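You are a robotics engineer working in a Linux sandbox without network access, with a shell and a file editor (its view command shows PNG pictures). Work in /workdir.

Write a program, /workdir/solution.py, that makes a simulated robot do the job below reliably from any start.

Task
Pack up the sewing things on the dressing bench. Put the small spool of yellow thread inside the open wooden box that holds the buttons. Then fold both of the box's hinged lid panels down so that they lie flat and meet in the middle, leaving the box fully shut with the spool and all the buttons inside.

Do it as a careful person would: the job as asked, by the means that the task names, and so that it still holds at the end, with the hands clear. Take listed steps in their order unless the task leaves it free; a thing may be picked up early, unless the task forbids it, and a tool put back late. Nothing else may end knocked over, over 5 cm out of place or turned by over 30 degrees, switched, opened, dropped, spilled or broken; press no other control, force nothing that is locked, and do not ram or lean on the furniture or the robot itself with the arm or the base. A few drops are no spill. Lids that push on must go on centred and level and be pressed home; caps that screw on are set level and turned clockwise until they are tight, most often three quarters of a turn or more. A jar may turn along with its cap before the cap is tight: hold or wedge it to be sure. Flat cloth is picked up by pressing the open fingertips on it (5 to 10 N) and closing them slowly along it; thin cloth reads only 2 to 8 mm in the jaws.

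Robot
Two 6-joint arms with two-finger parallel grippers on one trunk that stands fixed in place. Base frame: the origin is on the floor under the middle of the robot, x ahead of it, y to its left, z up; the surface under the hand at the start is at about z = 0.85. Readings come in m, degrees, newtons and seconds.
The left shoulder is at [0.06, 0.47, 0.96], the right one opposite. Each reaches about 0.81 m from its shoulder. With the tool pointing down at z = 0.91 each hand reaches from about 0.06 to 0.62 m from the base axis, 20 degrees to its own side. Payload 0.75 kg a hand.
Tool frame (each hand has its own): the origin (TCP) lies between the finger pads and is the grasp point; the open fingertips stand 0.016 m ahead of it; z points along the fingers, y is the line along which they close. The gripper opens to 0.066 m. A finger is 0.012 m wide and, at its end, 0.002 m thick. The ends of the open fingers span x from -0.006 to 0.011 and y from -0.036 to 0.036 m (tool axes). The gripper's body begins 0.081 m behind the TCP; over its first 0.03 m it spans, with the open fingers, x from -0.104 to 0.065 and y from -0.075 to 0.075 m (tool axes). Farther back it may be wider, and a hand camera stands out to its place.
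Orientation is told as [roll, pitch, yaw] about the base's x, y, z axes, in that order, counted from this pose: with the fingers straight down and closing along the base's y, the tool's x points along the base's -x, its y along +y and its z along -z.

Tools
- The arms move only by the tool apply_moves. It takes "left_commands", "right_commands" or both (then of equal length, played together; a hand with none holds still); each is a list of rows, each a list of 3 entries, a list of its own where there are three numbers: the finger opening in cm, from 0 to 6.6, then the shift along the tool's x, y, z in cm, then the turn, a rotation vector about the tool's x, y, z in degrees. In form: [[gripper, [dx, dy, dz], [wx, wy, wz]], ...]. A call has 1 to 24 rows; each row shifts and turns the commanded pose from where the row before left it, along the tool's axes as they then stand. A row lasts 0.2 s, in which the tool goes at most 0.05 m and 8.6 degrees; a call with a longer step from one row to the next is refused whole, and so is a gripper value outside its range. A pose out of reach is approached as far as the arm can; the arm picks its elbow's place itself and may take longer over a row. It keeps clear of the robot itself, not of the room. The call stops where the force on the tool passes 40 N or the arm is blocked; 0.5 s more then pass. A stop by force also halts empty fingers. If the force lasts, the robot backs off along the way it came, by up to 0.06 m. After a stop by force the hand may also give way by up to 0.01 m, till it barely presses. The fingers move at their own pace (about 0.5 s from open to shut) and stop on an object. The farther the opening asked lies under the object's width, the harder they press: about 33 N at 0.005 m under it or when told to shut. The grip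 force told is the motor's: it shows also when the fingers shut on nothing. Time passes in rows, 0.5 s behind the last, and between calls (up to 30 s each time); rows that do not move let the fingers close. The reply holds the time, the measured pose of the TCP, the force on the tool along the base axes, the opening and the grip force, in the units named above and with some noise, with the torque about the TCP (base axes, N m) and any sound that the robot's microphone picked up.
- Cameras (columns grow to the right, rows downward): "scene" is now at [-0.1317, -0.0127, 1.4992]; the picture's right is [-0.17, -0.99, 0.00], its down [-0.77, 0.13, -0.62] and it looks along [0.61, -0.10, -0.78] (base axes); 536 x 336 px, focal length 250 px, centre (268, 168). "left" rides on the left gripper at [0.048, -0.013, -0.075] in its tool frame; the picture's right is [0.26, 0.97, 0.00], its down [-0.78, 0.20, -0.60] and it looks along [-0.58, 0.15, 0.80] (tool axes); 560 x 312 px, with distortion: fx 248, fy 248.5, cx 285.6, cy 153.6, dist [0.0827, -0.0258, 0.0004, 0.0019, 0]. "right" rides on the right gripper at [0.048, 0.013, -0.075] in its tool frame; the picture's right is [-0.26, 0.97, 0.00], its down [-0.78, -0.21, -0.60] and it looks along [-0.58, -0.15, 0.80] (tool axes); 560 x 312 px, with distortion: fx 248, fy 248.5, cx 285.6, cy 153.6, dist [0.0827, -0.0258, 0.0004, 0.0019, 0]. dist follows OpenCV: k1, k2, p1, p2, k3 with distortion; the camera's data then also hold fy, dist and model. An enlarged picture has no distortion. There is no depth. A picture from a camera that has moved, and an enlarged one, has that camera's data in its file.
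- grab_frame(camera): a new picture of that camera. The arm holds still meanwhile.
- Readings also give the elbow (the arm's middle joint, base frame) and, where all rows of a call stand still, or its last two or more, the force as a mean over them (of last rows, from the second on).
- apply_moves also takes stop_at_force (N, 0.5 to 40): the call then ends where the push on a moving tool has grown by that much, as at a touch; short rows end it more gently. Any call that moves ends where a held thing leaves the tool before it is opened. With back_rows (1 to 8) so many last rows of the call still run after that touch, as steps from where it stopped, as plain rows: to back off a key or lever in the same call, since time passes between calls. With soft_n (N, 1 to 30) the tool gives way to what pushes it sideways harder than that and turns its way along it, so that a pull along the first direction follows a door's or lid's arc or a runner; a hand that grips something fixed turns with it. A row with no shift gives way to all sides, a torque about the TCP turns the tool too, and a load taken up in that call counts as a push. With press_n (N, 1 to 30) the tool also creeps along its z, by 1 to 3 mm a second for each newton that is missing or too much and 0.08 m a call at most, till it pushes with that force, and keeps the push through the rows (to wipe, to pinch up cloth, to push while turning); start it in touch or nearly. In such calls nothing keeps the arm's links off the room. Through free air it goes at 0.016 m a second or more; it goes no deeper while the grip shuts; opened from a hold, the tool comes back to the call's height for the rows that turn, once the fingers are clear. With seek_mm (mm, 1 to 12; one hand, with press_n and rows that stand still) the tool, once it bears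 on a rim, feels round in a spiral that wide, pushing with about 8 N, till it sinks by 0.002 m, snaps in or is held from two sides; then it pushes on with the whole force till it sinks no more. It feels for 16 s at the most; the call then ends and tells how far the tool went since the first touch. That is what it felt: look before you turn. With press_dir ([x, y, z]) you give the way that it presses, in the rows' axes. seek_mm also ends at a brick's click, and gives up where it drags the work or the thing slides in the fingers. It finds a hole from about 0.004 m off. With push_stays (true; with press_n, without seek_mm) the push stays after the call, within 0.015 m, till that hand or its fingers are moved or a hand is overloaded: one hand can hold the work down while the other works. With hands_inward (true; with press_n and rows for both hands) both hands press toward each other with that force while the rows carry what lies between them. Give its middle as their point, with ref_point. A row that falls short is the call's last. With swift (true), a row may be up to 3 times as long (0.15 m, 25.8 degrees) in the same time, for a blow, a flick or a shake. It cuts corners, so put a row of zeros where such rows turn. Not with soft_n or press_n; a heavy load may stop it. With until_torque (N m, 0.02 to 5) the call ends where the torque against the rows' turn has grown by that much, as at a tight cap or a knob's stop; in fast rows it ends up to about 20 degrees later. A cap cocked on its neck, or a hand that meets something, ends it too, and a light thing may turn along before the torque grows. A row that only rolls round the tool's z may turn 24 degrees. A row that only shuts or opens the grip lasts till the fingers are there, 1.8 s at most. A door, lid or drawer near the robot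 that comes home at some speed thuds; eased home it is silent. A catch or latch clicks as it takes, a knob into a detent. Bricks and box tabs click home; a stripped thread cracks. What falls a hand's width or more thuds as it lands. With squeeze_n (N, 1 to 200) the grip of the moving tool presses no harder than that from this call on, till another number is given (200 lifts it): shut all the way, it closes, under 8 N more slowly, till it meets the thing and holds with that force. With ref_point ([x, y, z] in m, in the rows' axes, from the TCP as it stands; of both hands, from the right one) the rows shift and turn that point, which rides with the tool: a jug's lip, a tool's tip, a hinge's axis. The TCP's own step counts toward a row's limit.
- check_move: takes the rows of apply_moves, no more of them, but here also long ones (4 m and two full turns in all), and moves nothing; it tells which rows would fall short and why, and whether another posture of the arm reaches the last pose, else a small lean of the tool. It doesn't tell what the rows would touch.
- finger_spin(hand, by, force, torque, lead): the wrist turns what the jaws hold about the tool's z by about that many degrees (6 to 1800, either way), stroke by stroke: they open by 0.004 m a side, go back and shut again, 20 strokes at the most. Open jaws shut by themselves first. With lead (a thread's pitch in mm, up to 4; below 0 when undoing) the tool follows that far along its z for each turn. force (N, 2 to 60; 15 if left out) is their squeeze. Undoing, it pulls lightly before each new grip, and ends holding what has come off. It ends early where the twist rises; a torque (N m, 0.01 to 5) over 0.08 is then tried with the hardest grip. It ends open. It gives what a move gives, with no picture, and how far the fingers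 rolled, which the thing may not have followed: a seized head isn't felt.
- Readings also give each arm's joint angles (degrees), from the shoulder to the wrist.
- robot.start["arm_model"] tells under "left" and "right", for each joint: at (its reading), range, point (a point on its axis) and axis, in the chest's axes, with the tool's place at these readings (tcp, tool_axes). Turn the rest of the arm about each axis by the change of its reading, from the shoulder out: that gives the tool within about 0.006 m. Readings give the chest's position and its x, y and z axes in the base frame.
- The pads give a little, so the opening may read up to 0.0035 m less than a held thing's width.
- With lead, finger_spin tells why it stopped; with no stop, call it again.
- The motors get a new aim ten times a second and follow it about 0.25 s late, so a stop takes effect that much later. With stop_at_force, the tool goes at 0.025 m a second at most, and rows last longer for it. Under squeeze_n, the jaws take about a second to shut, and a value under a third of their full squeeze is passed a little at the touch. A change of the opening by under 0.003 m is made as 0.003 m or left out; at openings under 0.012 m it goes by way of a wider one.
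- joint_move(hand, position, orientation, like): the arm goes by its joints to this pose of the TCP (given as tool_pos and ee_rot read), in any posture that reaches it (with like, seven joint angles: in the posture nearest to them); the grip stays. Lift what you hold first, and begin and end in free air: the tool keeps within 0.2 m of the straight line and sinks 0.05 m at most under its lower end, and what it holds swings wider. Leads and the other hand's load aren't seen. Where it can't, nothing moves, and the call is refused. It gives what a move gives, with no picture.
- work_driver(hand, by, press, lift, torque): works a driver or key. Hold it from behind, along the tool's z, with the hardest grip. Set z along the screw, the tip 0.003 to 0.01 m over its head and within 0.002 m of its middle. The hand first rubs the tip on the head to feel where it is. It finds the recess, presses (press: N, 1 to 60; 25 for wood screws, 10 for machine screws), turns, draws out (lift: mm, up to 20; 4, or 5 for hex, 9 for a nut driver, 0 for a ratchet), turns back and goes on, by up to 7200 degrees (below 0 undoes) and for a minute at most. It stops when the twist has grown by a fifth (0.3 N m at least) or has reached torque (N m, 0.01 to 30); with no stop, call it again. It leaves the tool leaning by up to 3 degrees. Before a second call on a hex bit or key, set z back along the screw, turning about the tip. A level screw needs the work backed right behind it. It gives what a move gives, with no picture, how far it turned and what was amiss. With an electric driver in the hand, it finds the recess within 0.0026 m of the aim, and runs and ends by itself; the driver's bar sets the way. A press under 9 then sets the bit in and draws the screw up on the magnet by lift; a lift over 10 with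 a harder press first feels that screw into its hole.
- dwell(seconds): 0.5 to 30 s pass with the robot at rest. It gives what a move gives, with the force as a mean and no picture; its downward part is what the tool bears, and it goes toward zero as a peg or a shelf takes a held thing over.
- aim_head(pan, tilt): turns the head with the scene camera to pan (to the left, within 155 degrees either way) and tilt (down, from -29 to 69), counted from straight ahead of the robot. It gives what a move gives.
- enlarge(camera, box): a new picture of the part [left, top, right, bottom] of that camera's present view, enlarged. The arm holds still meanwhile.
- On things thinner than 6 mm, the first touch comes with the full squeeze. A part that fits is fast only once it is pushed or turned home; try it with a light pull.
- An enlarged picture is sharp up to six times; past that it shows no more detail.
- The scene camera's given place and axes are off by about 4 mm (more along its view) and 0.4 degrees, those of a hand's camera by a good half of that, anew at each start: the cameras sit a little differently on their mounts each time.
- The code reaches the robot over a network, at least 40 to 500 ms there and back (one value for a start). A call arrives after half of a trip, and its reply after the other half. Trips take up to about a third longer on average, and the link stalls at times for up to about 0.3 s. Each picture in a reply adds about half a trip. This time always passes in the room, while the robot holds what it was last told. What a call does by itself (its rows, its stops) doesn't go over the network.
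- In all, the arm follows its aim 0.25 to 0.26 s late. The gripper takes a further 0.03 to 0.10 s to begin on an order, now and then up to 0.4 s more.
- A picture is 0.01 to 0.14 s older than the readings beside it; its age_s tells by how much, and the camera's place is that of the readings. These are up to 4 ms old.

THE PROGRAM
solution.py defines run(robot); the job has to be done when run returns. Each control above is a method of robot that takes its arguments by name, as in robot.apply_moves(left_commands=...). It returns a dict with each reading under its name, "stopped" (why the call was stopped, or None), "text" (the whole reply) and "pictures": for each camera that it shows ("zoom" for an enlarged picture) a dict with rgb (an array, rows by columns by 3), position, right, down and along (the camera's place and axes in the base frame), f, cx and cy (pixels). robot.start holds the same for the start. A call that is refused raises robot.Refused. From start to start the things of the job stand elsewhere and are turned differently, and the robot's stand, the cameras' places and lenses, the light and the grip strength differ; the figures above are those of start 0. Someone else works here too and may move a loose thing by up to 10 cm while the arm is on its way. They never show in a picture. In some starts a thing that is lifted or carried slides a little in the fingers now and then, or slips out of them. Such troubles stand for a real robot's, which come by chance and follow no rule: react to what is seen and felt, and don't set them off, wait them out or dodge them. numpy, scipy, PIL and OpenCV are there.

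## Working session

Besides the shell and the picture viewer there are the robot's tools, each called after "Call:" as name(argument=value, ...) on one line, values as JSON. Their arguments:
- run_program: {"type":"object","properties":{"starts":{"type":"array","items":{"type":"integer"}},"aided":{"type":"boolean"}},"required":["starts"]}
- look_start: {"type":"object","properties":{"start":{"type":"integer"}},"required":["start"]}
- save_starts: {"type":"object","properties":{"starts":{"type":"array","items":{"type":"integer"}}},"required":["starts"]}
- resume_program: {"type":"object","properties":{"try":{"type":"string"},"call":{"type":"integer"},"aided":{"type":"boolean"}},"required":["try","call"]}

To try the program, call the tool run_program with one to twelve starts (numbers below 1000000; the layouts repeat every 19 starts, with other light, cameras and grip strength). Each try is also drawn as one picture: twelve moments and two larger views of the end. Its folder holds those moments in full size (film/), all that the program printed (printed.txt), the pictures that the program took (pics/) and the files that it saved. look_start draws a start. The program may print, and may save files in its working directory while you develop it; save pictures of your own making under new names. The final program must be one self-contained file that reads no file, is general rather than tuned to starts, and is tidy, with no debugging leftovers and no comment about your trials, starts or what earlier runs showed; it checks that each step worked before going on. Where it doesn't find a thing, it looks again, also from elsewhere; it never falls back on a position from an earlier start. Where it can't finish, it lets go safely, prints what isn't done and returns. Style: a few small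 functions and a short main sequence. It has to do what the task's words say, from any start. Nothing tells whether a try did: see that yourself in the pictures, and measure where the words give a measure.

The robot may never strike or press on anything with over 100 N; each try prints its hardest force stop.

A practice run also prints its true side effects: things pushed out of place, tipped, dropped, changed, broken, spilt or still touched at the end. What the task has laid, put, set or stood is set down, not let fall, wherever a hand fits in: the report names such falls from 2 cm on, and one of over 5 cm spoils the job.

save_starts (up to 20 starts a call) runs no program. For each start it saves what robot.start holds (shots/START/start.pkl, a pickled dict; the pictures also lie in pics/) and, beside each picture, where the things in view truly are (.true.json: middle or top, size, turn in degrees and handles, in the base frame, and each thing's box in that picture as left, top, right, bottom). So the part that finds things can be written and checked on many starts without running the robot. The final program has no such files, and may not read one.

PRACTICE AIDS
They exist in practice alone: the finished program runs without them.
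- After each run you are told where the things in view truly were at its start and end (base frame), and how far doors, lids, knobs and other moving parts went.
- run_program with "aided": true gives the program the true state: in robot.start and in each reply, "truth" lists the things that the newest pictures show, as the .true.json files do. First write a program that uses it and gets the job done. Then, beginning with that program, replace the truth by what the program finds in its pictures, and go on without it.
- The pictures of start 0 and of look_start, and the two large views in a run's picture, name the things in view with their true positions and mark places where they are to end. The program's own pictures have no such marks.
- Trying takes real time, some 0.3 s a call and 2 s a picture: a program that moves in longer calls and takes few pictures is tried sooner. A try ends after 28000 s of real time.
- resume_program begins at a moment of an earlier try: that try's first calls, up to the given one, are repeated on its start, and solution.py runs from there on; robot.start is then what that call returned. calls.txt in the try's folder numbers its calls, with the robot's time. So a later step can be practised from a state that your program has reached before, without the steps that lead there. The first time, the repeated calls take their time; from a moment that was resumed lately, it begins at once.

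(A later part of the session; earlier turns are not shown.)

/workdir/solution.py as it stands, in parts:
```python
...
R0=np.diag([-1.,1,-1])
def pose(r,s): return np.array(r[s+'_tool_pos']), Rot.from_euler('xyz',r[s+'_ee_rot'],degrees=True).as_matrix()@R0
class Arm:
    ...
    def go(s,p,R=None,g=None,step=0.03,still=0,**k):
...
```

View /workdir/runs/003_start0/film.png

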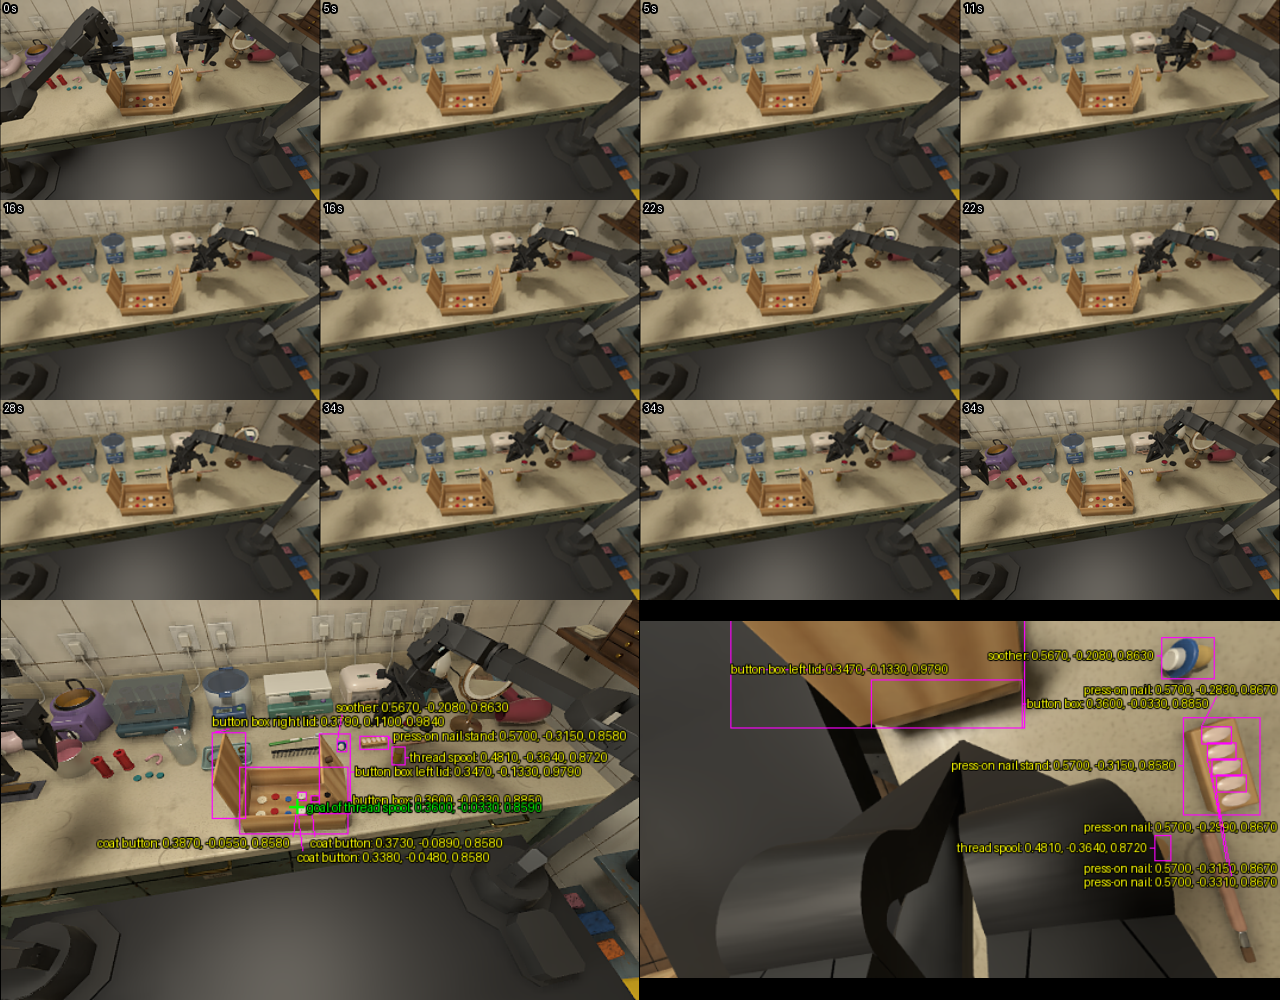

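```bash
cd /workdir; python3 - <<'E'
s=open('solution.py').read()
s=s[:s.index('def run')]
open('probe_lib.py','w').write(s)
s+='''
def proj(c,p):
    d=p-c['position'];return np.array([c['cx']+c['f']*d@c['right']/(d@c['along']),c['cy']+c['f']*d@c['down']/(d@c['along'])])
def run(robot):
    import pickle
    A=Arm(robot,'right');L=Arm(robot,'left');out=[]
    L.go([0.3,0.4,1.15])
    r=robot.aim_head(pan=-20,tilt=35); cam=robot.grab_frame(camera='scene')['pictures']['scene']
    p=np.array([0.28,-0.08,1.15]); A.go(p,R0)
    ray=p+[0,-0.05,0.06]-cam['position'];ray/=np.linalg.norm(ray)
    z=np.array([0,0.6,-0.8]);z-=ray*(z@ray);z/=np.linalg.norm(z)
    for g,R in [(6.6,np.c_[-ray,np.cross(z,-ray),z]),(0,None),(6.6,np.c_[np.cross(ray,z),ray,z]),(6.6,np.c_[-ray,np.cross(z,-ray),z])]:
        r=A.go(p,R,g=g,still=3)
        c=proj(cam,p-0.09*z)
        q=robot.enlarge(camera='scene',box=[int(c[0]-110),int(c[1]-69),int(c[0]+110),int(c[1]+69)])
        out.append((pose(r,'right'),q['pictures']['zoom']))
    c=np.array([0.36,-0.033,0]);a=np.radians(83);u=-np.array([np.cos(a),np.sin(a),0]);v=np.cross([0,0,1],u);Z=np.array([0,0,1.])
    robot.aim_head(pan=-5,tilt=51)
    for P,yaw in [([0.33,-0.033,1.1],0),([0.33,-0.033,0.98],0),([0.36,-0.033,0.98],60),([0.36,-0.033,0.98],-60)]:
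        r=A.go(P,Rot.from_euler('z',yaw,degrees=True).as_matrix()@R0,still=2)
        out.append((pose(r,'right'),robot.grab_frame(camera='right')['pictures']['right']))
    A.go([0.36,-0.033,1.1],R0)
    A.go(c+u*0.2+v*0.04+Z*1.1,R0,g=0)
    for a in [120,110,100,90,80,70,60,50,40,30,20,15,10,6,3]:
        a=np.radians(a);P=c+v*0.04+u*(0.13-0.10*np.cos(a))+Z*(0.926+0.016+0.10*np.sin(a))
        r=A.go(P,step=0.01 if a<2 else 0.03,still=1)
    for i in range(6):
        r=A.go(A.p-0.003*Z,still=1); print([l for l in r['text'].splitlines() if 'ound' in l])
    A.go(A.p+0.03*Z)
    r=robot.apply_moves(right_commands=[[0,[0,0,0.4],[0,0,0]]]*10,stop_at_force=8);print(r['text'])
    for i in range(2):
        r=robot.apply_moves(right_commands=[[0,[0,0,0],[0,0,0]]]*2);print(r['right_tool_pos'],r['right_contact_force'])
    r=robot.apply_moves(right_commands=[[0,[0,0,-2],[0,0,0]]]*1);print(r['right_tool_pos'],r['right_contact_force'])
    r=robot.apply_moves(right_commands=[[0,[0,0,0],[0,0,0]]]*12,press_n=6);print(r['right_tool_pos'],r['right_contact_force'],r['stopped'],r['text'][-300:])
    r=robot.apply_moves(right_commands=[[0,[0,0,-2],[0,0,0]]]*1);print(r['right_tool_pos'],r['right_contact_force'])
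    r=robot.apply_moves(right_commands=[[0,[0,0,-3],[0,0,0]]]*4)
    pickle.dump(out,open('out.pkl','wb'))
'''
open('solution.py','w').write(s)
E
```

```text
(no output)
```

Call:
run_program(starts=[0], aided=true)

```text
start 0: the program ran to its end; ended at 70 s after 52 calls; force stops 0; side effects: none; picture: runs/004_start0/film.png
truly, at the start (base frame, m): thread spool middle [0.481, -0.364, 0.872], turned 120.0 degrees; button box middle [0.36, -0.033, 0.885], turned 83.0 degrees; button box left lid middle [0.341, -0.176, 0.984], turned to 100.0 degrees (shut 0.0, open 100.0); button box right lid middle [0.379, 0.11, 0.984], turned to 100.0 degrees (shut 0.0, open 100.0); coat button middle [0.342, 0.06, 0.858], turned -97.0 degrees; coat button middle [0.347, 0.023, 0.858], turned -97.0 degrees; coat button middle [0.333, -0.011, 0.858], turned -97.0 degrees; coat button middle [0.391, 0.054, 0.858], turned -97.0 degrees; coat button middle [0.397, 0.017, 0.858], turned -97.0 degrees; coat button middle [0.338, -0.048, 0.858], turned -97.0 degrees; coat button middle [0.382, -0.018, 0.858], turned -97.0 degrees; coat button middle [0.323, -0.083, 0.858], turned -97.0 degrees; coat button middle [0.387, -0.055, 0.858], turned -97.0 degrees; coat button middle [0.329, -0.12, 0.858], turned -97.0 degrees; coat button middle [0.373, -0.089, 0.858], turned -97.0 degrees; coat button middle [0.378, -0.126, 0.858], turned -97.0 degrees
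truly, at the end (base frame, m): thread spool middle [0.481, -0.364, 0.872], turned 120.0 degrees; button box middle [0.36, -0.033, 0.885], turned 83.0 degrees; button box left lid middle [0.352, -0.097, 0.924], turned to -0.0 degrees (shut 0.0, open 100.0); button box right lid middle [0.379, 0.11, 0.984], turned to 100.0 degrees (shut 0.0, open 100.0); coat button middle [0.373, -0.089, 0.858], turned -97.0 degrees; coat button middle [0.387, -0.055, 0.858], turned -97.0 degrees; coat button middle [0.378, -0.126, 0.858], turned -97.0 degrees; coat button middle [0.338, -0.048, 0.858], turned -97.0 degrees; coat button middle [0.323, -0.083, 0.858], turned -97.0 degrees; coat button middle [0.329, -0.12, 0.858], turned -97.0 degrees; coat button middle [0.382, -0.018, 0.858], turned -97.0 degrees; coat button middle [0.333, -0.011, 0.858], turned -97.0 degrees; coat button middle [0.397, 0.017, 0.858], turned -97.0 degrees; coat button middle [0.347, 0.023, 0.858], turned -97.0 degrees; coat button middle [0.392, 0.054, 0.858], turned -97.0 degrees; coat button middle [0.342, 0.06, 0.858], turned -97.0 degrees
truly, parts that move: button box left lid turns from 0 (shut) to 100 (open) degrees: 100 at the start, -0 to 100 on the way, -0 at the end; button box right lid turns from 0 (shut) to 100 (open) degrees: 100 at the start, 100 to 100 on the way, 100 at the end
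9472] err mm [-23.3  -1.1  -6.2] rot [  5.8   3.2 -13.9] F [6.7, 4.5, 21.9] None [-0.0, 100.0] []
54.1 cmd [ 0.396  -0.0678  0.9442] err mm [-23.   -0.6  -3.2] rot [  6.    3.1 -13.9] F [4.3, 2.9, 21.6] None [-0.0, 100.0] []
[]
55.1 cmd [ 0.396  -0.0678  0.9412] err mm [-23.   -0.6  -0.3] rot [  6.3   3.  -13.9] F [6.5, 4.1, 24.7] None [-0.0, 100.0] []
[]
56.2 cmd [ 0.396  -0.0678  0.9382] err mm [-22.6   0.1   2.7] rot [  6.5   2.8 -14. ] F [4.0, 1.1, 25.9] None [-0.0, 100.0] []
[]
57.2 cmd [ 0.396  -0.0678  0.9352] err mm [-22.5   0.3   5.6] rot [  6.8   2.6 -14. ] F [6.0, 2.8, 30.1] None [-0.0, 100.0] []
[]
58.2 cmd [ 0.396  -0.0678  0.9322] err mm [-21.9   1.6   9. ] rot [  7.1   2.5 -14. ] F [2.4, -1.9, 29.3] None [-0.0, 100.0] []
[]
59.2 cmd [ 0.396  -0.0678  0.9292] err mm [-21.6   2.   11.7] rot [  7.3   2.3 -14. ] F [7.0, 1.6, 34.9] None [-0.0, 100.0] []
[]
60.2 cmd [ 0.396  -0.0678  0.9592] err mm [-24.8  -1.1 -17.8] rot [  5.4   3.6 -13.8] F [-11.2, -13.8, -1.6] None [-0.0, 100.0] []
clock: 61.5
left_tool_pos: [0.2994, 0.4021, 1.149]
left_ee_rot: [-0.2, 0.5, 0.0]
left_contact_force: [5.5, -0.6, 7.8]
left_ft_torque: [0.16, 0.47, 0.02]
left_grip_width: 0.066
left_gripper_force: 0.0
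left_joint angles: [15.5, -18.3, 0.0, 91.8, 0.4, 106.9, 15.6]
left_elbow: [0.0239, 0.48, 1.2641]
right_tool_pos: [0.3706, -0.0699, 0.9429]
right_ee_rot: [4.5, 4.4, -13.6]
right_contact_force: [-7.4, -9.2, -2.0]
right_ft_torque: [0.28, -0.12, -0.05]
right_grip_width: 0.0
right_gripper_force: 25.6
right_joint angles: [49.9, 30.3, 0.0, 68.8, 6.0, 78.9, 62.5]
right_elbow: [0.1911, -0.315, 1.1891]
right joints allow a turn about the tool's z of: [110.0, -230.0]
chest position: [-0.0001, -0.0, 0.96]
chest axes: [[1.0, 0.0, 0.0], [0.0, 1.0, 0.0], [0.0, 0.0, 1.0]]
head pan, tilt: [-5.0, 51.1]
stopped in row 3 (right hand): the force on the tool changed by as much as was asked; the commanded pose now lies on the row's line, as far along as the tool got
[0.3707, -0.0706, 0.9453] [-11.1, -14.1, -4.7]
[0.3708, -0.0704, 0.9454] [-11.6, -14.0, -3.2]
[0.3701, -0.0706, 0.9594] [-9.1, -10.1, -5.6]
[0.3718, -0.0683, 0.9411] [8.7, 8.4, 17.5] None angles: [49.9, 30.4, 0.0, 68.9, 5.9, 78.1, 62.7]
right_elbow: [0.1909, -0.3139, 1.1888]
right joints allow a turn about the tool's z of: [110.0, -230.0]
chest position: [-0.0003, -0.0001, 0.96]
chest axes: [[1.0, 0.0, 0.0003], [0.0, 1.0, 0.0001], [-0.0003, -0.0001, 1.0]]
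head pan, tilt: [-5.0, 51.1]
[0.3694, -0.0709, 0.9457] [-10.1, -12.3, -5.5]
```

```bash
cd /workdir/runs/004_start0; ls; grep cmd printed.txt | cut -c1-260 | head -30
cd /workdir; python3 - <<'E'
import pickle,numpy as np,cv2
out=pickle.load(open('runs/004_start0/out.pkl','rb'))
def proj(c,p):
    d=p-c['position'];return np.array([c['cx']+c['f']*d@c['right']/(d@c['along']),c['cy']+c['f']*d@c['down']/(d@c['along'])])
ims=[]
for i in range(3):
    (p,R),c=out[i]
    im=cv2.resize((255*(c['rgb']/255.)**0.6).astype(np.uint8)[:,:,::-1],None,fx=2,fy=2,interpolation=cv2.INTER_CUBIC)
    ax=1 if i<2 else 0
    for a in np.arange(-0.1,0.101,0.02):
        for z in np.arange(-0.2,0.021,0.02):
            q=2*proj(c,p+R[:,ax]*a+R[:,2]*z)
            cv2.circle(im,tuple(int(x) for x in q),2,(0,0,255) if abs(a)<1e-6 or abs(z)<1e-6 or abs(z+.1)<1e-6 else (0,255,0) if a>0 else (255,255,0),-1)
    ims.append(im[:,150:900])
cv2.imwrite('pics/grip.png',np.hstack(ims))
cv2.imwrite('pics/hand.png',np.vstack([np.hstack([out[4][1]['rgb'],out[5][1]['rgb']]),np.hstack([out[6][1]['rgb'],out[7][1]['rgb']])])[:,:,::-1])
E
```

```text
calls.txt
film
film.png
out.pkl
pics
printed.txt
solution.py
2.8 cmd [0.3  0.4  1.15] err mm [ 3.4 -0.8 -2.2] rot [-0.8  0.2 -0.1] F [12.5, -4.7, 9.5] None [100.0, 100.0] []
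6.1 cmd [ 0.28 -0.08  1.15] err mm [-0.2 -0.1  1.6] rot [-0.2 -0.1 -0. ] F [-9.9, -19.9, -14.1] None [100.0, 100.0] []
8.9 cmd [ 0.28 -0.08  1.15] err mm [ 3.8  2.6 -9.5] rot [-1.2  0.7  0.2] F [13.5, 12.2, 6.4] None [100.0, 100.0] []
10.8 cmd [ 0.28 -0.08  1.15] err mm [ 3.7  2.5 -9.2] rot [-1.1  0.8  0.1] F [2.8, 4.8, -3.2] None [100.0, 100.0] []
14.6 cmd [ 0.28 -0.08  1.15] err mm [ 3.8  2.4 -9.4] rot [-1.   0.7  0.1] F [6.9, 7.1, -0.3] None [100.0, 100.0] []
18.4 cmd [ 0.28 -0.08  1.15] err mm [ 3.7  2.1 -8.6] rot [-0.9  0.8 -0.1] F [4.4, 5.7, -1.0] None [100.0, 100.0] []
22.2 cmd [ 0.33  -0.033  1.1  ] err mm [-5.1 -6.4  7.5] rot [ 5.1  3.7 -3.2] F [-5.9, -8.5, -4.5] None [100.0, 100.0] []
24.3 cmd [ 0.33  -0.033  0.98 ] err mm [-12.    4.  -10.2] rot [ 3.1  4.7 -3.2] F [14.3, 22.0, 2.1] None [100.0, 100.0] []
27.1 cmd [ 0.36  -0.033  0.98 ] err mm [-14.5   3.2   5.8] rot [ 5.   3.5 -3.1] F [-13.4, -18.7, -5.8] None [100.0, 100.0] []
31.3 cmd [ 0.36  -0.033  0.98 ] err mm [-13.2   3.3   5.1] rot [ 4.9  3.6 -3.1] F [-6.7, -9.7, -2.3] None [100.0, 100.0] []
33.4 cmd [ 0.36  -0.033  1.1  ] err mm [ -8.8  -4.9 -17. ] rot [  4.6   3.9 -14. ] F [-8.6, -9.5, -4.8] None [100.0, 100.0] []
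35.6 cmd [ 0.3753 -0.2364  1.1   ] err mm [-55.1  -0.  -40.1] rot [  3.9   4.8 -13.8] F [12.1, 9.2, 5.7] None [100.0, 100.0] []
37.0 cmd [ 0.3778 -0.2165  1.0286] err mm [-55.9   1.6 -25.5] rot [  5.3   3.5 -13.8] F [1.6, -0.1, 6.7] None [99.9, 100.0] []
38.2 cmd [ 0.3797 -0.2009  1.036 ] err mm [-52.6  -1.9 -29.5] rot [  4.9   3.9 -13.9] F [-11.0, -9.6, -5.4] None [93.7, 100.0] []
39.4 cmd [ 0.3817 -0.1841  1.0405] err mm [-48.7  -4.  -28.9] rot [  4.9   4.  -13.9] F [-10.1, -10.1, -5.1] None [86.7, 100.0] []
40.6 cmd [ 0.3839 -0.1669  1.042 ] err mm [-45.3  -4.3 -27.7] rot [  4.9   4.  -13.7] F [-11.1, -12.2, -6.0] None [78.3, 100.0] []
41.8 cmd [ 0.386  -0.1497  1.0405] err mm [-40.9  -5.3 -25.9] rot [  5.    3.9 -13.9] F [-11.5, -12.6, -5.9] None [69.4, 100.0] []
43.0 cmd [ 0.388 -0.133  1.036] err mm [-37.   -6.3 -25.4] rot [  4.9   4.  -13.9] F [-10.9, -13.6, -6.2] None [60.3, 100.0] []
44.3 cmd [ 0.39   -0.1173  1.0286] err mm [-33.5  -7.1 -24.9] rot [  4.8   4.1 -13.8] F [-11.8, -13.7, -5.8] None [50.8, 100.0] []
45.5 cmd [ 0.3917 -0.1031  1.0186] err mm [-31.   -6.7 -24.6] rot [  4.6   4.2 -13.9] F [-12.5, -14.4, -4.5] None [41.1, 100.0] []
46.7 cmd [ 0.3932 -0.0909  1.0063] err mm [-29.3  -7.3 -22.4] rot [  4.5   4.2 -13.9] F [-11.8, -14.3, -2.1] None [32.4, 100.0] []
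47.9 cmd [ 0.3944 -0.0809  0.992 ] err mm [-27.5  -6.8 -22.7] rot [  4.4   4.2 -13.8] F [-11.2, -14.8, -2.6] None [20.1, 100.0] []
49.1 cmd [ 0.3953 -0.0736  0.9762] err mm [-26.2  -6.  -21.2] rot [  4.4   4.2 -13.7] F [-12.3, -14.3, -2.1] None [9.2, 100.0] []
50.1 cmd [ 0.3956 -0.071   0.9679] err mm [-26.3  -4.2 -20.6] rot [  4.6   4.1 -13.8] F [-9.7, -11.9, -1.1] None [3.9, 100.0] []
51.1 cmd [ 0.3959 -0.0692  0.9594] err mm [-25.2  -2.8 -17.9] rot [  4.8   4.  -13.8] F [-4.8, -6.2, 3.0] None [-0.0, 100.0] []
52.1 cmd [ 0.396  -0.0682  0.9525] err mm [-24.   -1.6 -11.3] rot [  5.4   3.5 -13.9] F [2.5, 1.4, 11.9] None [-0.0, 100.0] []
53.1 cmd [ 0.396  -0.0678  0.9472] err mm [-23.3  -1.1  -6.2] rot [  5.8   3.2 -13.9] F [6.7, 4.5, 21.9] None [-0.0, 100.0] []
54.1 cmd [ 0.396  -0.0678  0.9442] err mm [-23.   -0.6  -3.2] rot [  6.    3.1 -13.9] F [4.3, 2.9, 21.6] None [-0.0, 100.0] []
55.1 cmd [ 0.396  -0.0678  0.9412] err mm [-23.   -0.6  -0.3] rot [  6.3   3.  -13.9] F [6.5, 4.1, 24.7] None [-0.0, 100.0] []
56.2 cmd [ 0.396  -0.0678  0.9382] err mm [-22.6   0.1   2.7] rot [  6.5   2.8 -14. ] F [4.0, 1.1, 25.9] None [-0.0, 100.0] []
```

View /workdir/pics/grip.png

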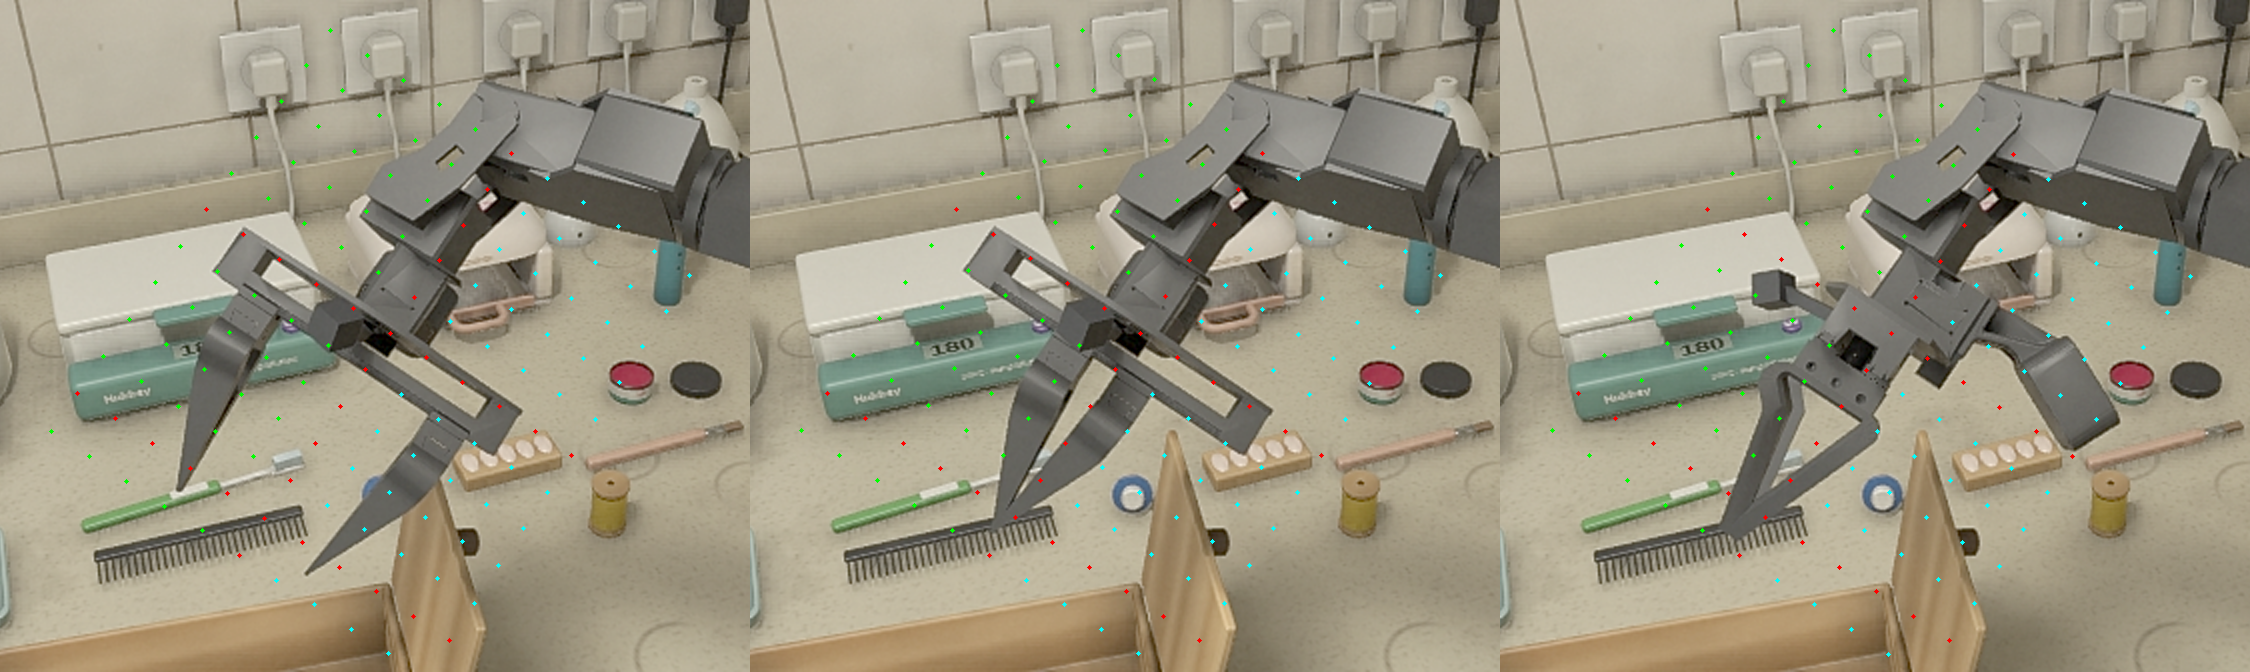

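View /workdir/pics/hand.png

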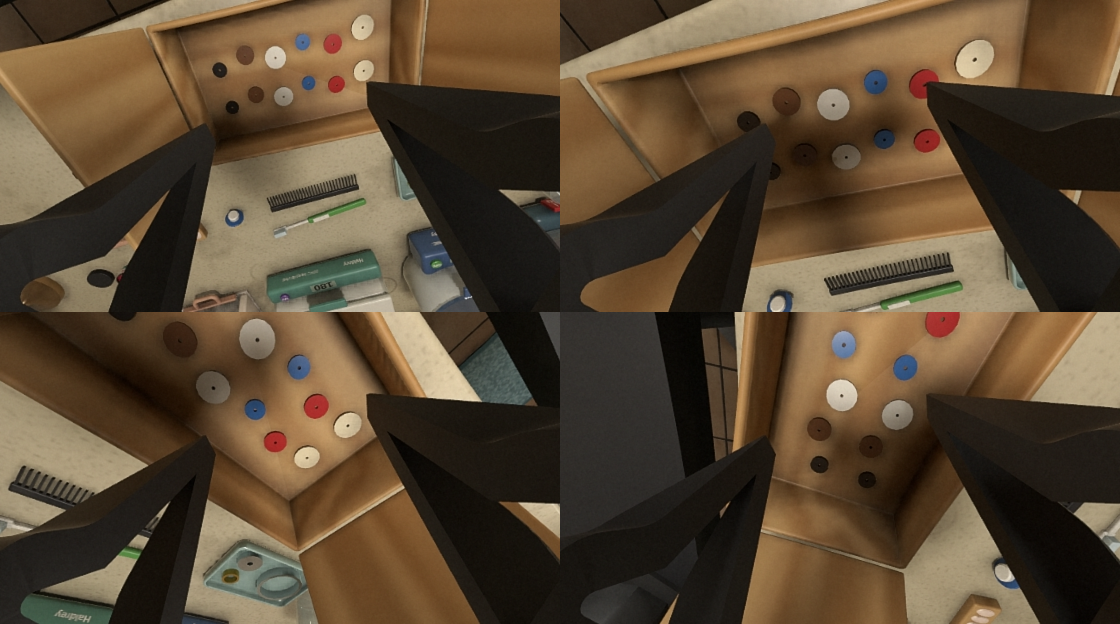

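```bash
cd /workdir; sed -n 8,26p runs/004_start0/calls.txt | tr '\n' ';'; cp probe_lib.py solution.py; cat >> solution.py <<'E'
def extra(r):
    return [l for l in r['text'].splitlines() if not l.startswith(('left_','right_','clock','chest','head'))]
def run(robot):
    A=Arm(robot,'right');L=Arm(robot,'left')
    L.go([0.3,0.4,1.15])
    Y=lambda a:Rot.from_euler('z',a,degrees=True).as_matrix()@R0
    print(extra(A.go([0.33,-0.033,1.1],R0)))
    for i in range(2):
        print(extra(A.go([0.36,-0.033,0.98],Y(-60),still=2)))
        robot.grab_frame(camera='right')
        print(extra(A.go([0.36,-0.033,1.1],R0,still=i*2)))
    print(extra(A.go([0.3,-0.25,1.15],R0)))
    robot.aim_head(pan=-5,tilt=51)
    print(extra(A.go(A.p)))
    print(extra(A.go([0.3,-0.3,1.1],R0)))
    robot.dwell(seconds=1)
    print(extra(A.go(A.p)))
    print(extra(A.go([0.3,-0.25,1.15],Y(70))))
    print(extra(A.go([0.3,-0.3,1.1],R0)))
    print(extra(A.go([0.3,-0.3,1.1],Y(70))))
    print(extra(A.go([0.3,-0.3,1.1],R0)))
E
```

```text
8 10.9 s enlarge;9 14.6 s apply_moves;10 14.7 s enlarge;11 18.4 s apply_moves;12 18.5 s enlarge;13 20.0 s aim_head;14 22.2 s apply_moves;15 22.3 s grab_frame;16 24.3 s apply_moves;17 24.4 s grab_frame;18 27.1 s apply_moves;19 27.2 s grab_frame;20 31.3 s apply_moves;21 31.4 s grab_frame;22 33.4 s apply_moves;23 35.6 s apply_moves;24 37.0 s apply_moves;25 38.2 s apply_moves;26 39.4 s apply_moves;
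```

Call:
run_program(starts=[0])

```text
start 0: the program ran to its end; ended at 32 s after 18 calls; force stops 0; side effects: none; picture: runs/005_start0/film.png
truly, at the start (base frame, m): thread spool middle [0.481, -0.364, 0.872], turned 120.0 degrees; button box middle [0.36, -0.033, 0.885], turned 83.0 degrees; button box left lid middle [0.341, -0.176, 0.984], turned to 100.0 degrees (shut 0.0, open 100.0); button box right lid middle [0.379, 0.11, 0.984], turned to 100.0 degrees (shut 0.0, open 100.0); coat button middle [0.342, 0.06, 0.858], turned -97.0 degrees; coat button middle [0.347, 0.023, 0.858], turned -97.0 degrees; coat button middle [0.333, -0.011, 0.858], turned -97.0 degrees; coat button middle [0.391, 0.054, 0.858], turned -97.0 degrees; coat button middle [0.397, 0.017, 0.858], turned -97.0 degrees; coat button middle [0.338, -0.048, 0.858], turned -97.0 degrees; coat button middle [0.382, -0.018, 0.858], turned -97.0 degrees; coat button middle [0.323, -0.083, 0.858], turned -97.0 degrees; coat button middle [0.387, -0.055, 0.858], turned -97.0 degrees; coat button middle [0.329, -0.12, 0.858], turned -97.0 degrees; coat button middle [0.373, -0.089, 0.858], turned -97.0 degrees; coat button middle [0.378, -0.126, 0.858], turned -97.0 degrees
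truly, at the end (base frame, m): thread spool middle [0.481, -0.364, 0.872], turned 120.0 degrees; button box middle [0.36, -0.033, 0.885], turned 83.0 degrees; button box left lid middle [0.341, -0.176, 0.984], turned to 100.0 degrees (shut 0.0, open 100.0); button box right lid middle [0.379, 0.11, 0.984], turned to 100.0 degrees (shut 0.0, open 100.0); coat button middle [0.329, -0.12, 0.858], turned -97.0 degrees; coat button middle [0.378, -0.126, 0.858], turned -97.0 degrees; coat button middle [0.323, -0.083, 0.858], turned -97.0 degrees; coat button middle [0.373, -0.089, 0.858], turned -97.0 degrees; coat button middle [0.338, -0.048, 0.858], turned -97.0 degrees; coat button middle [0.387, -0.055, 0.858], turned -97.0 degrees; coat button middle [0.333, -0.011, 0.858], turned -97.0 degrees; coat button middle [0.382, -0.018, 0.858], turned -97.0 degrees; press-on nail middle [0.57, -0.299, 0.867], turned -90.0 degrees; press-on nail middle [0.57, -0.315, 0.867], turned -90.0 degrees; press-on nail middle [0.57, -0.283, 0.867], turned -90.0 degrees; press-on nail middle [0.57, -0.331, 0.867], turned -90.0 degrees
truly, parts that move: button box left lid turns from 0 (shut) to 100 (open) degrees: 100 at the start, 100 to 100 on the way, 100 at the end; button box right lid turns from 0 (shut) to 100 (open) degrees: 100 at the start, 100 to 100 on the way, 100 at the end
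 -7.5, -1.6] None [] []
['right hand out of reach, approached as far as the arm can: row 7 (row 7: the arm is stretched; short by 0.019 m and 0.0 degrees)', "right joints allow a turn about the tool's z of: [110.0, -230.0]"]
7.4 cmd [ 0.36  -0.033  0.98 ] err mm [ -4.1 -16.3  -5.1] rot [-1.1  0.9  0.3] F [10.5, 13.6, 3.5] None [] []
["right joints allow a turn about the tool's z of: [60.0, -290.0]"]
9.6 cmd [ 0.36  -0.033  1.1  ] err mm [ -5.5 -18.4 -15.6] rot [  0.2  -0.2 -10.9] F [-7.2, -11.1, -4.9] None [] []
['right hand out of reach, approached as far as the arm can: row 7 (row 7: the arm is stretched; short by 0.007 m and 3.0 degrees)', "right joints allow a turn about the tool's z of: [110.0, -240.0]"]
12.2 cmd [ 0.36  -0.033  0.98 ] err mm [ -4.2 -18.1 -31.1] rot [ -1.5   0.8 -10.6] F [13.8, 20.1, 2.9] None [] []
["right joints allow a turn about the tool's z of: [50.0, -300.0]"]
15.0 cmd [ 0.36  -0.033  1.1  ] err mm [ -5.4 -19.1 -14.7] rot [  0.2  -0.2 -11.2] F [-8.1, -12.4, -5.4] None [] []
["right joints allow a turn about the tool's z of: [110.0, -240.0]"]
17.2 cmd [ 0.3  -0.25  1.15] err mm [-42.3   1.  -21.3] rot [ -0.3   0.2 -10.9] F [8.0, 10.1, 6.0] None [] []
["right joints allow a turn about the tool's z of: [110.0, -230.0]"]
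19.2 cmd [ 0.3  -0.25  1.15] err mm [-42.8  -0.2 -21.9] rot [ -0.4   0.3 -10.9] F [7.7, 11.1, 6.2] None [] []
["right joints allow a turn about the tool's z of: [110.0, -230.0]"]
20.4 cmd [ 0.3 -0.3  1.1] err mm [-53.   -0.7 -19.9] rot [ -0.5   0.5 -10.9] F [7.7, 9.1, 6.2] None [] []
["right joints allow a turn about the tool's z of: [120.0, -220.0]"]
22.8 cmd [ 0.3 -0.3  1.1] err mm [-53.2  -2.1 -20.6] rot [ -0.4   0.5 -11. ] F [7.6, 7.3, 5.6] None [] []
["right joints allow a turn about the tool's z of: [120.0, -220.0]"]
25.2 cmd [ 0.3  -0.25  1.15] err mm [-45.5  -6.2 -17.3] rot [  0.6  -0.4 -11.3] F [-6.5, -8.6, -9.6] None [] []
["right joints allow a turn about the tool's z of: [180.0, -160.0]"]
27.6 cmd [ 0.3 -0.3  1.1] err mm [-53.3  -0.3 -20.3] rot [ -0.2   0.3 -10.3] F [8.3, 9.2, 7.3] None [] []
["right joints allow a turn about the tool's z of: [120.0, -220.0]"]
30.0 cmd [ 0.3 -0.3  1.1] err mm [-53.2  -0.8 -20.5] rot [ -0.1   0.4 -11.1] F [6.1, 7.3, 4.7] None [] []
["right joints allow a turn about the tool's z of: [190.0, -150.0]"]
32.4 cmd [ 0.3 -0.3  1.1] err mm [-52.9  -1.4 -20.3] rot [ -0.3   0.3 -10.4] F [5.6, 4.4, 3.3] None [] []
["right joints allow a turn about the tool's z of: [120.0, -220.0]"]
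```

```bash
cd /workdir; python3 - <<'E'
import pickle,numpy as np,cv2
from scipy.spatial.transform import Rotation as Rot
out=pickle.load(open('runs/004_start0/out.pkl','rb'))
near=[(0.329,-0.12),(0.323,-0.083),(0.338,-0.048),(0.333,-0.011),(0.347,0.023),(0.342,0.06)]
far=[(0.378,-0.126),(0.373,-0.089),(0.387,-0.055),(0.382,-0.018),(0.397,0.017),(0.391,0.054)]
P=np.array([(*p,0.859) for p in near+far])
N=None
obs=[[(220,70),(245,55),(275,57),(303,42),(333,43),(363,27),(232,107),(256,94),(284,96),(308,83),(336,84),(364,70)],
[(189,121),(226,101),(273,104),(315,82),(364,84),(414,59),N,(245,155),(286,157),(324,139),(367,141),N],
[N,N,(257,27),(299,55),(316,94),(347,113),N,(180,28),(213,75),(255,97),(275,129),(307,145)],
[(260,153),(259,117),(282,83),(284,33),N,N,(307,168),(311,134),(337,102),(344,55),(382,8),N]]
for o,((p,R),c) in zip(obs,out[4:]):
    k=[i for i in range(12) if o[i]]
    K=np.array([[c['f'],0,c['cx']],[0,c['fy'],c['cy']],[0,0,1]])
    Rc=np.c_[c['right'],c['down'],c['along']]
    ok,rv,tv=cv2.solvePnP(P[k],np.array([o[i] for i in k],float)+0.5,K,c['dist'],cv2.Rodrigues(Rc.T)[0],(-Rc.T@c['position']).reshape(3,1),True)
    Rt=cv2.Rodrigues(rv)[0].T;pt=(-Rt@tv).ravel()
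    E=Rt@Rc.T
    print('cam err',((pt-c['position'])*1e3).round(1),'rot',np.degrees(Rot.from_matrix(E).as_rotvec()).round(1),'tcp err',((pt+E@(p-c['position'])-p)*1e3).round(1), 'cam in tool',(R.T@(c['position']-p)).round(4))
E
python3 - <<'E'
import json,numpy as np
T=json.load(open('/workdir/shots/15/pics/000_left.true.json'))['things']+json.load(open('/workdir/shots/15/pics/000_scene.true.json'))['things']
for s in (0,7,15):
  T=sum([json.load(open(f'/workdir/shots/{s}/pics/000_{c}.true.json'))['things'] for c in ('scene','left','right')],[])
  b=[t for t in T if t['name']=='button box'][0];a=np.radians(b['yaw']);M=np.array([[np.cos(a),np.sin(a)],[-np.sin(a),np.cos(a)]])
  print(sorted({(*map(float,(M@(np.array(t['centre'][:2])-b['centre'][:2])).round(3)),t['size'][0]) for t in T if t['name']=='coat button'}))
seen={}
for s in range(19):
  for c in ('scene','left','right'):
    for t in json.load(open(f'/workdir/shots/{s}/pics/000_{c}.true.json'))['things']:
      if 'box' not in t['name'] and t['name'] not in('coat button','thread spool'): seen.setdefault(t['name'],[]).append((s,t.get('centre'),t.get('size')))
for k,v in seen.items(): print(k,v[:2])
E
```

```text
cam err [-0.9 -0.9  2.2] rot [-0.9  1.1 -0.7] tcp err [-2.6 -2.7  1.5] cam in tool [ 0.0475  0.0126 -0.0751]
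cam err [7.4 0.6 6.1] rot [-1.   3.4 -1.5] tcp err [ 2.3 -1.8  4. ] cam in tool [ 0.0478  0.0128 -0.0751]
cam err [ 0.2 -4.5  2.5] rot [-0.1  1.4 -1.3] tcp err [-0.7 -5.3  1.7] cam in tool [ 0.0478  0.0126 -0.0753]
cam err [ 4.1 -4.   5.8] rot [ 0.8  2.  -1.4] tcp err [ 0.3 -2.9  5.1] cam in tool [ 0.0475  0.0126 -0.0752]
[(-0.09, -0.029, 0.018), (-0.09, 0.02, 0.018), (-0.054, -0.02, 0.022), (-0.054, 0.031, 0.022), (-0.019, -0.029, 0.026), (-0.018, 0.02, 0.026), (0.018, -0.02, 0.018), (0.019, 0.029, 0.018), (0.054, -0.031, 0.022), (0.054, 0.02, 0.022), (0.09, -0.02, 0.026), (0.09, 0.029, 0.026)]
[(-0.09, -0.031, 0.018), (-0.09, 0.02, 0.018), (-0.054, -0.021, 0.022), (-0.054, 0.03, 0.022), (-0.018, -0.03, 0.026), (-0.018, 0.02, 0.026), (0.018, -0.02, 0.018), (0.018, 0.03, 0.018), (0.053, 0.02, 0.022), (0.054, -0.03, 0.022), (0.09, -0.02, 0.026), (0.09, 0.031, 0.026)]
[(-0.054, -0.019, 0.022), (-0.054, 0.03, 0.022), (-0.018, -0.03, 0.026), (-0.018, 0.02, 0.026), (0.018, -0.02, 0.018), (0.018, 0.03, 0.018), (0.054, -0.03, 0.022), (0.054, 0.019, 0.022), (0.09, -0.02, 0.026), (0.09, 0.03, 0.026)]
brooch [(1, [0.513, 0.158, 0.858], [0.034, 0.032, 0.008]), (1, [0.513, 0.158, 0.858], [0.034, 0.032, 0.008])]
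small heated roller [(4, [0.525, 0.5, 0.88], [0.032, 0.028, 0.06]), (4, [0.545, 0.445, 0.88], [0.032, 0.028, 0.06])]
cleaning tablet [(4, [0.49, 0.409, 0.853], [0.022, 0.022, 0.007]), (4, [0.498, 0.377, 0.853], [0.022, 0.022, 0.007])]
rose wax pot [(9, [0.576, 0.6, 0.902], [0.104, 0.106, 0.103]), (9, [0.576, 0.6, 0.902], [0.104, 0.106, 0.103])]
gel brush [(10, [0.495, -0.448, 0.855], [0.146, 0.011, 0.011]), (10, [0.495, -0.448, 0.855], [0.146, 0.011, 0.011])]
press-on nail [(10, [0.52, -0.347, 0.867], [0.014, 0.022, 0.002]), (10, [0.52, -0.331, 0.867], [0.014, 0.022, 0.002])]
press-on nail stand [(10, [0.52, -0.315, 0.858], [0.085, 0.036, 0.016]), (10, [0.52, -0.315, 0.858], [0.085, 0.036, 0.016])]
bangle [(11, [0.535, 0.228, 0.86], [0.068, 0.059, 0.012]), (11, [0.535, 0.228, 0.86], [0.068, 0.059, 0.012])]
soother [(11, [0.517, -0.158, 0.863], [0.032, 0.038, 0.032]), (11, [0.517, -0.158, 0.863], [0.032, 0.038, 0.032])]
trinket dish [(11, [0.535, 0.2, 0.857], [0.15, 0.1, 0.014]), (11, [0.535, 0.2, 0.857], [0.15, 0.1, 0.014])]
make-up mirror glass [(14, [0.595, -0.5, 1.035], None), (14, [0.595, -0.5, 1.035], None)]
soaking beaker [(14, [0.605, 0.425, 0.893], [0.08, 0.076, 0.085]), (14, [0.605, 0.425, 0.893], [0.08, 0.076, 0.085])]
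nail gel pot [(16, [0.575, -0.505, 0.86], [0.04, 0.04, 0.02]), (16, [0.575, -0.505, 0.86], [0.04, 0.04, 0.02])]
nail gel pot lid [(16, [0.565, -0.565, 0.854], [0.045, 0.045, 0.009]), (16, [0.565, -0.565, 0.854], [0.045, 0.045, 0.009])]
toothbrush head [(16, [0.692, -0.605, 1.029], [0.013, 0.02, 0.07]), (16, [0.692, -0.605, 1.029], [0.013, 0.02, 0.07])]
electric toothbrush button [(16, [0.68, -0.605, 0.945], None), (16, [0.68, -0.605, 0.945], None)]
```

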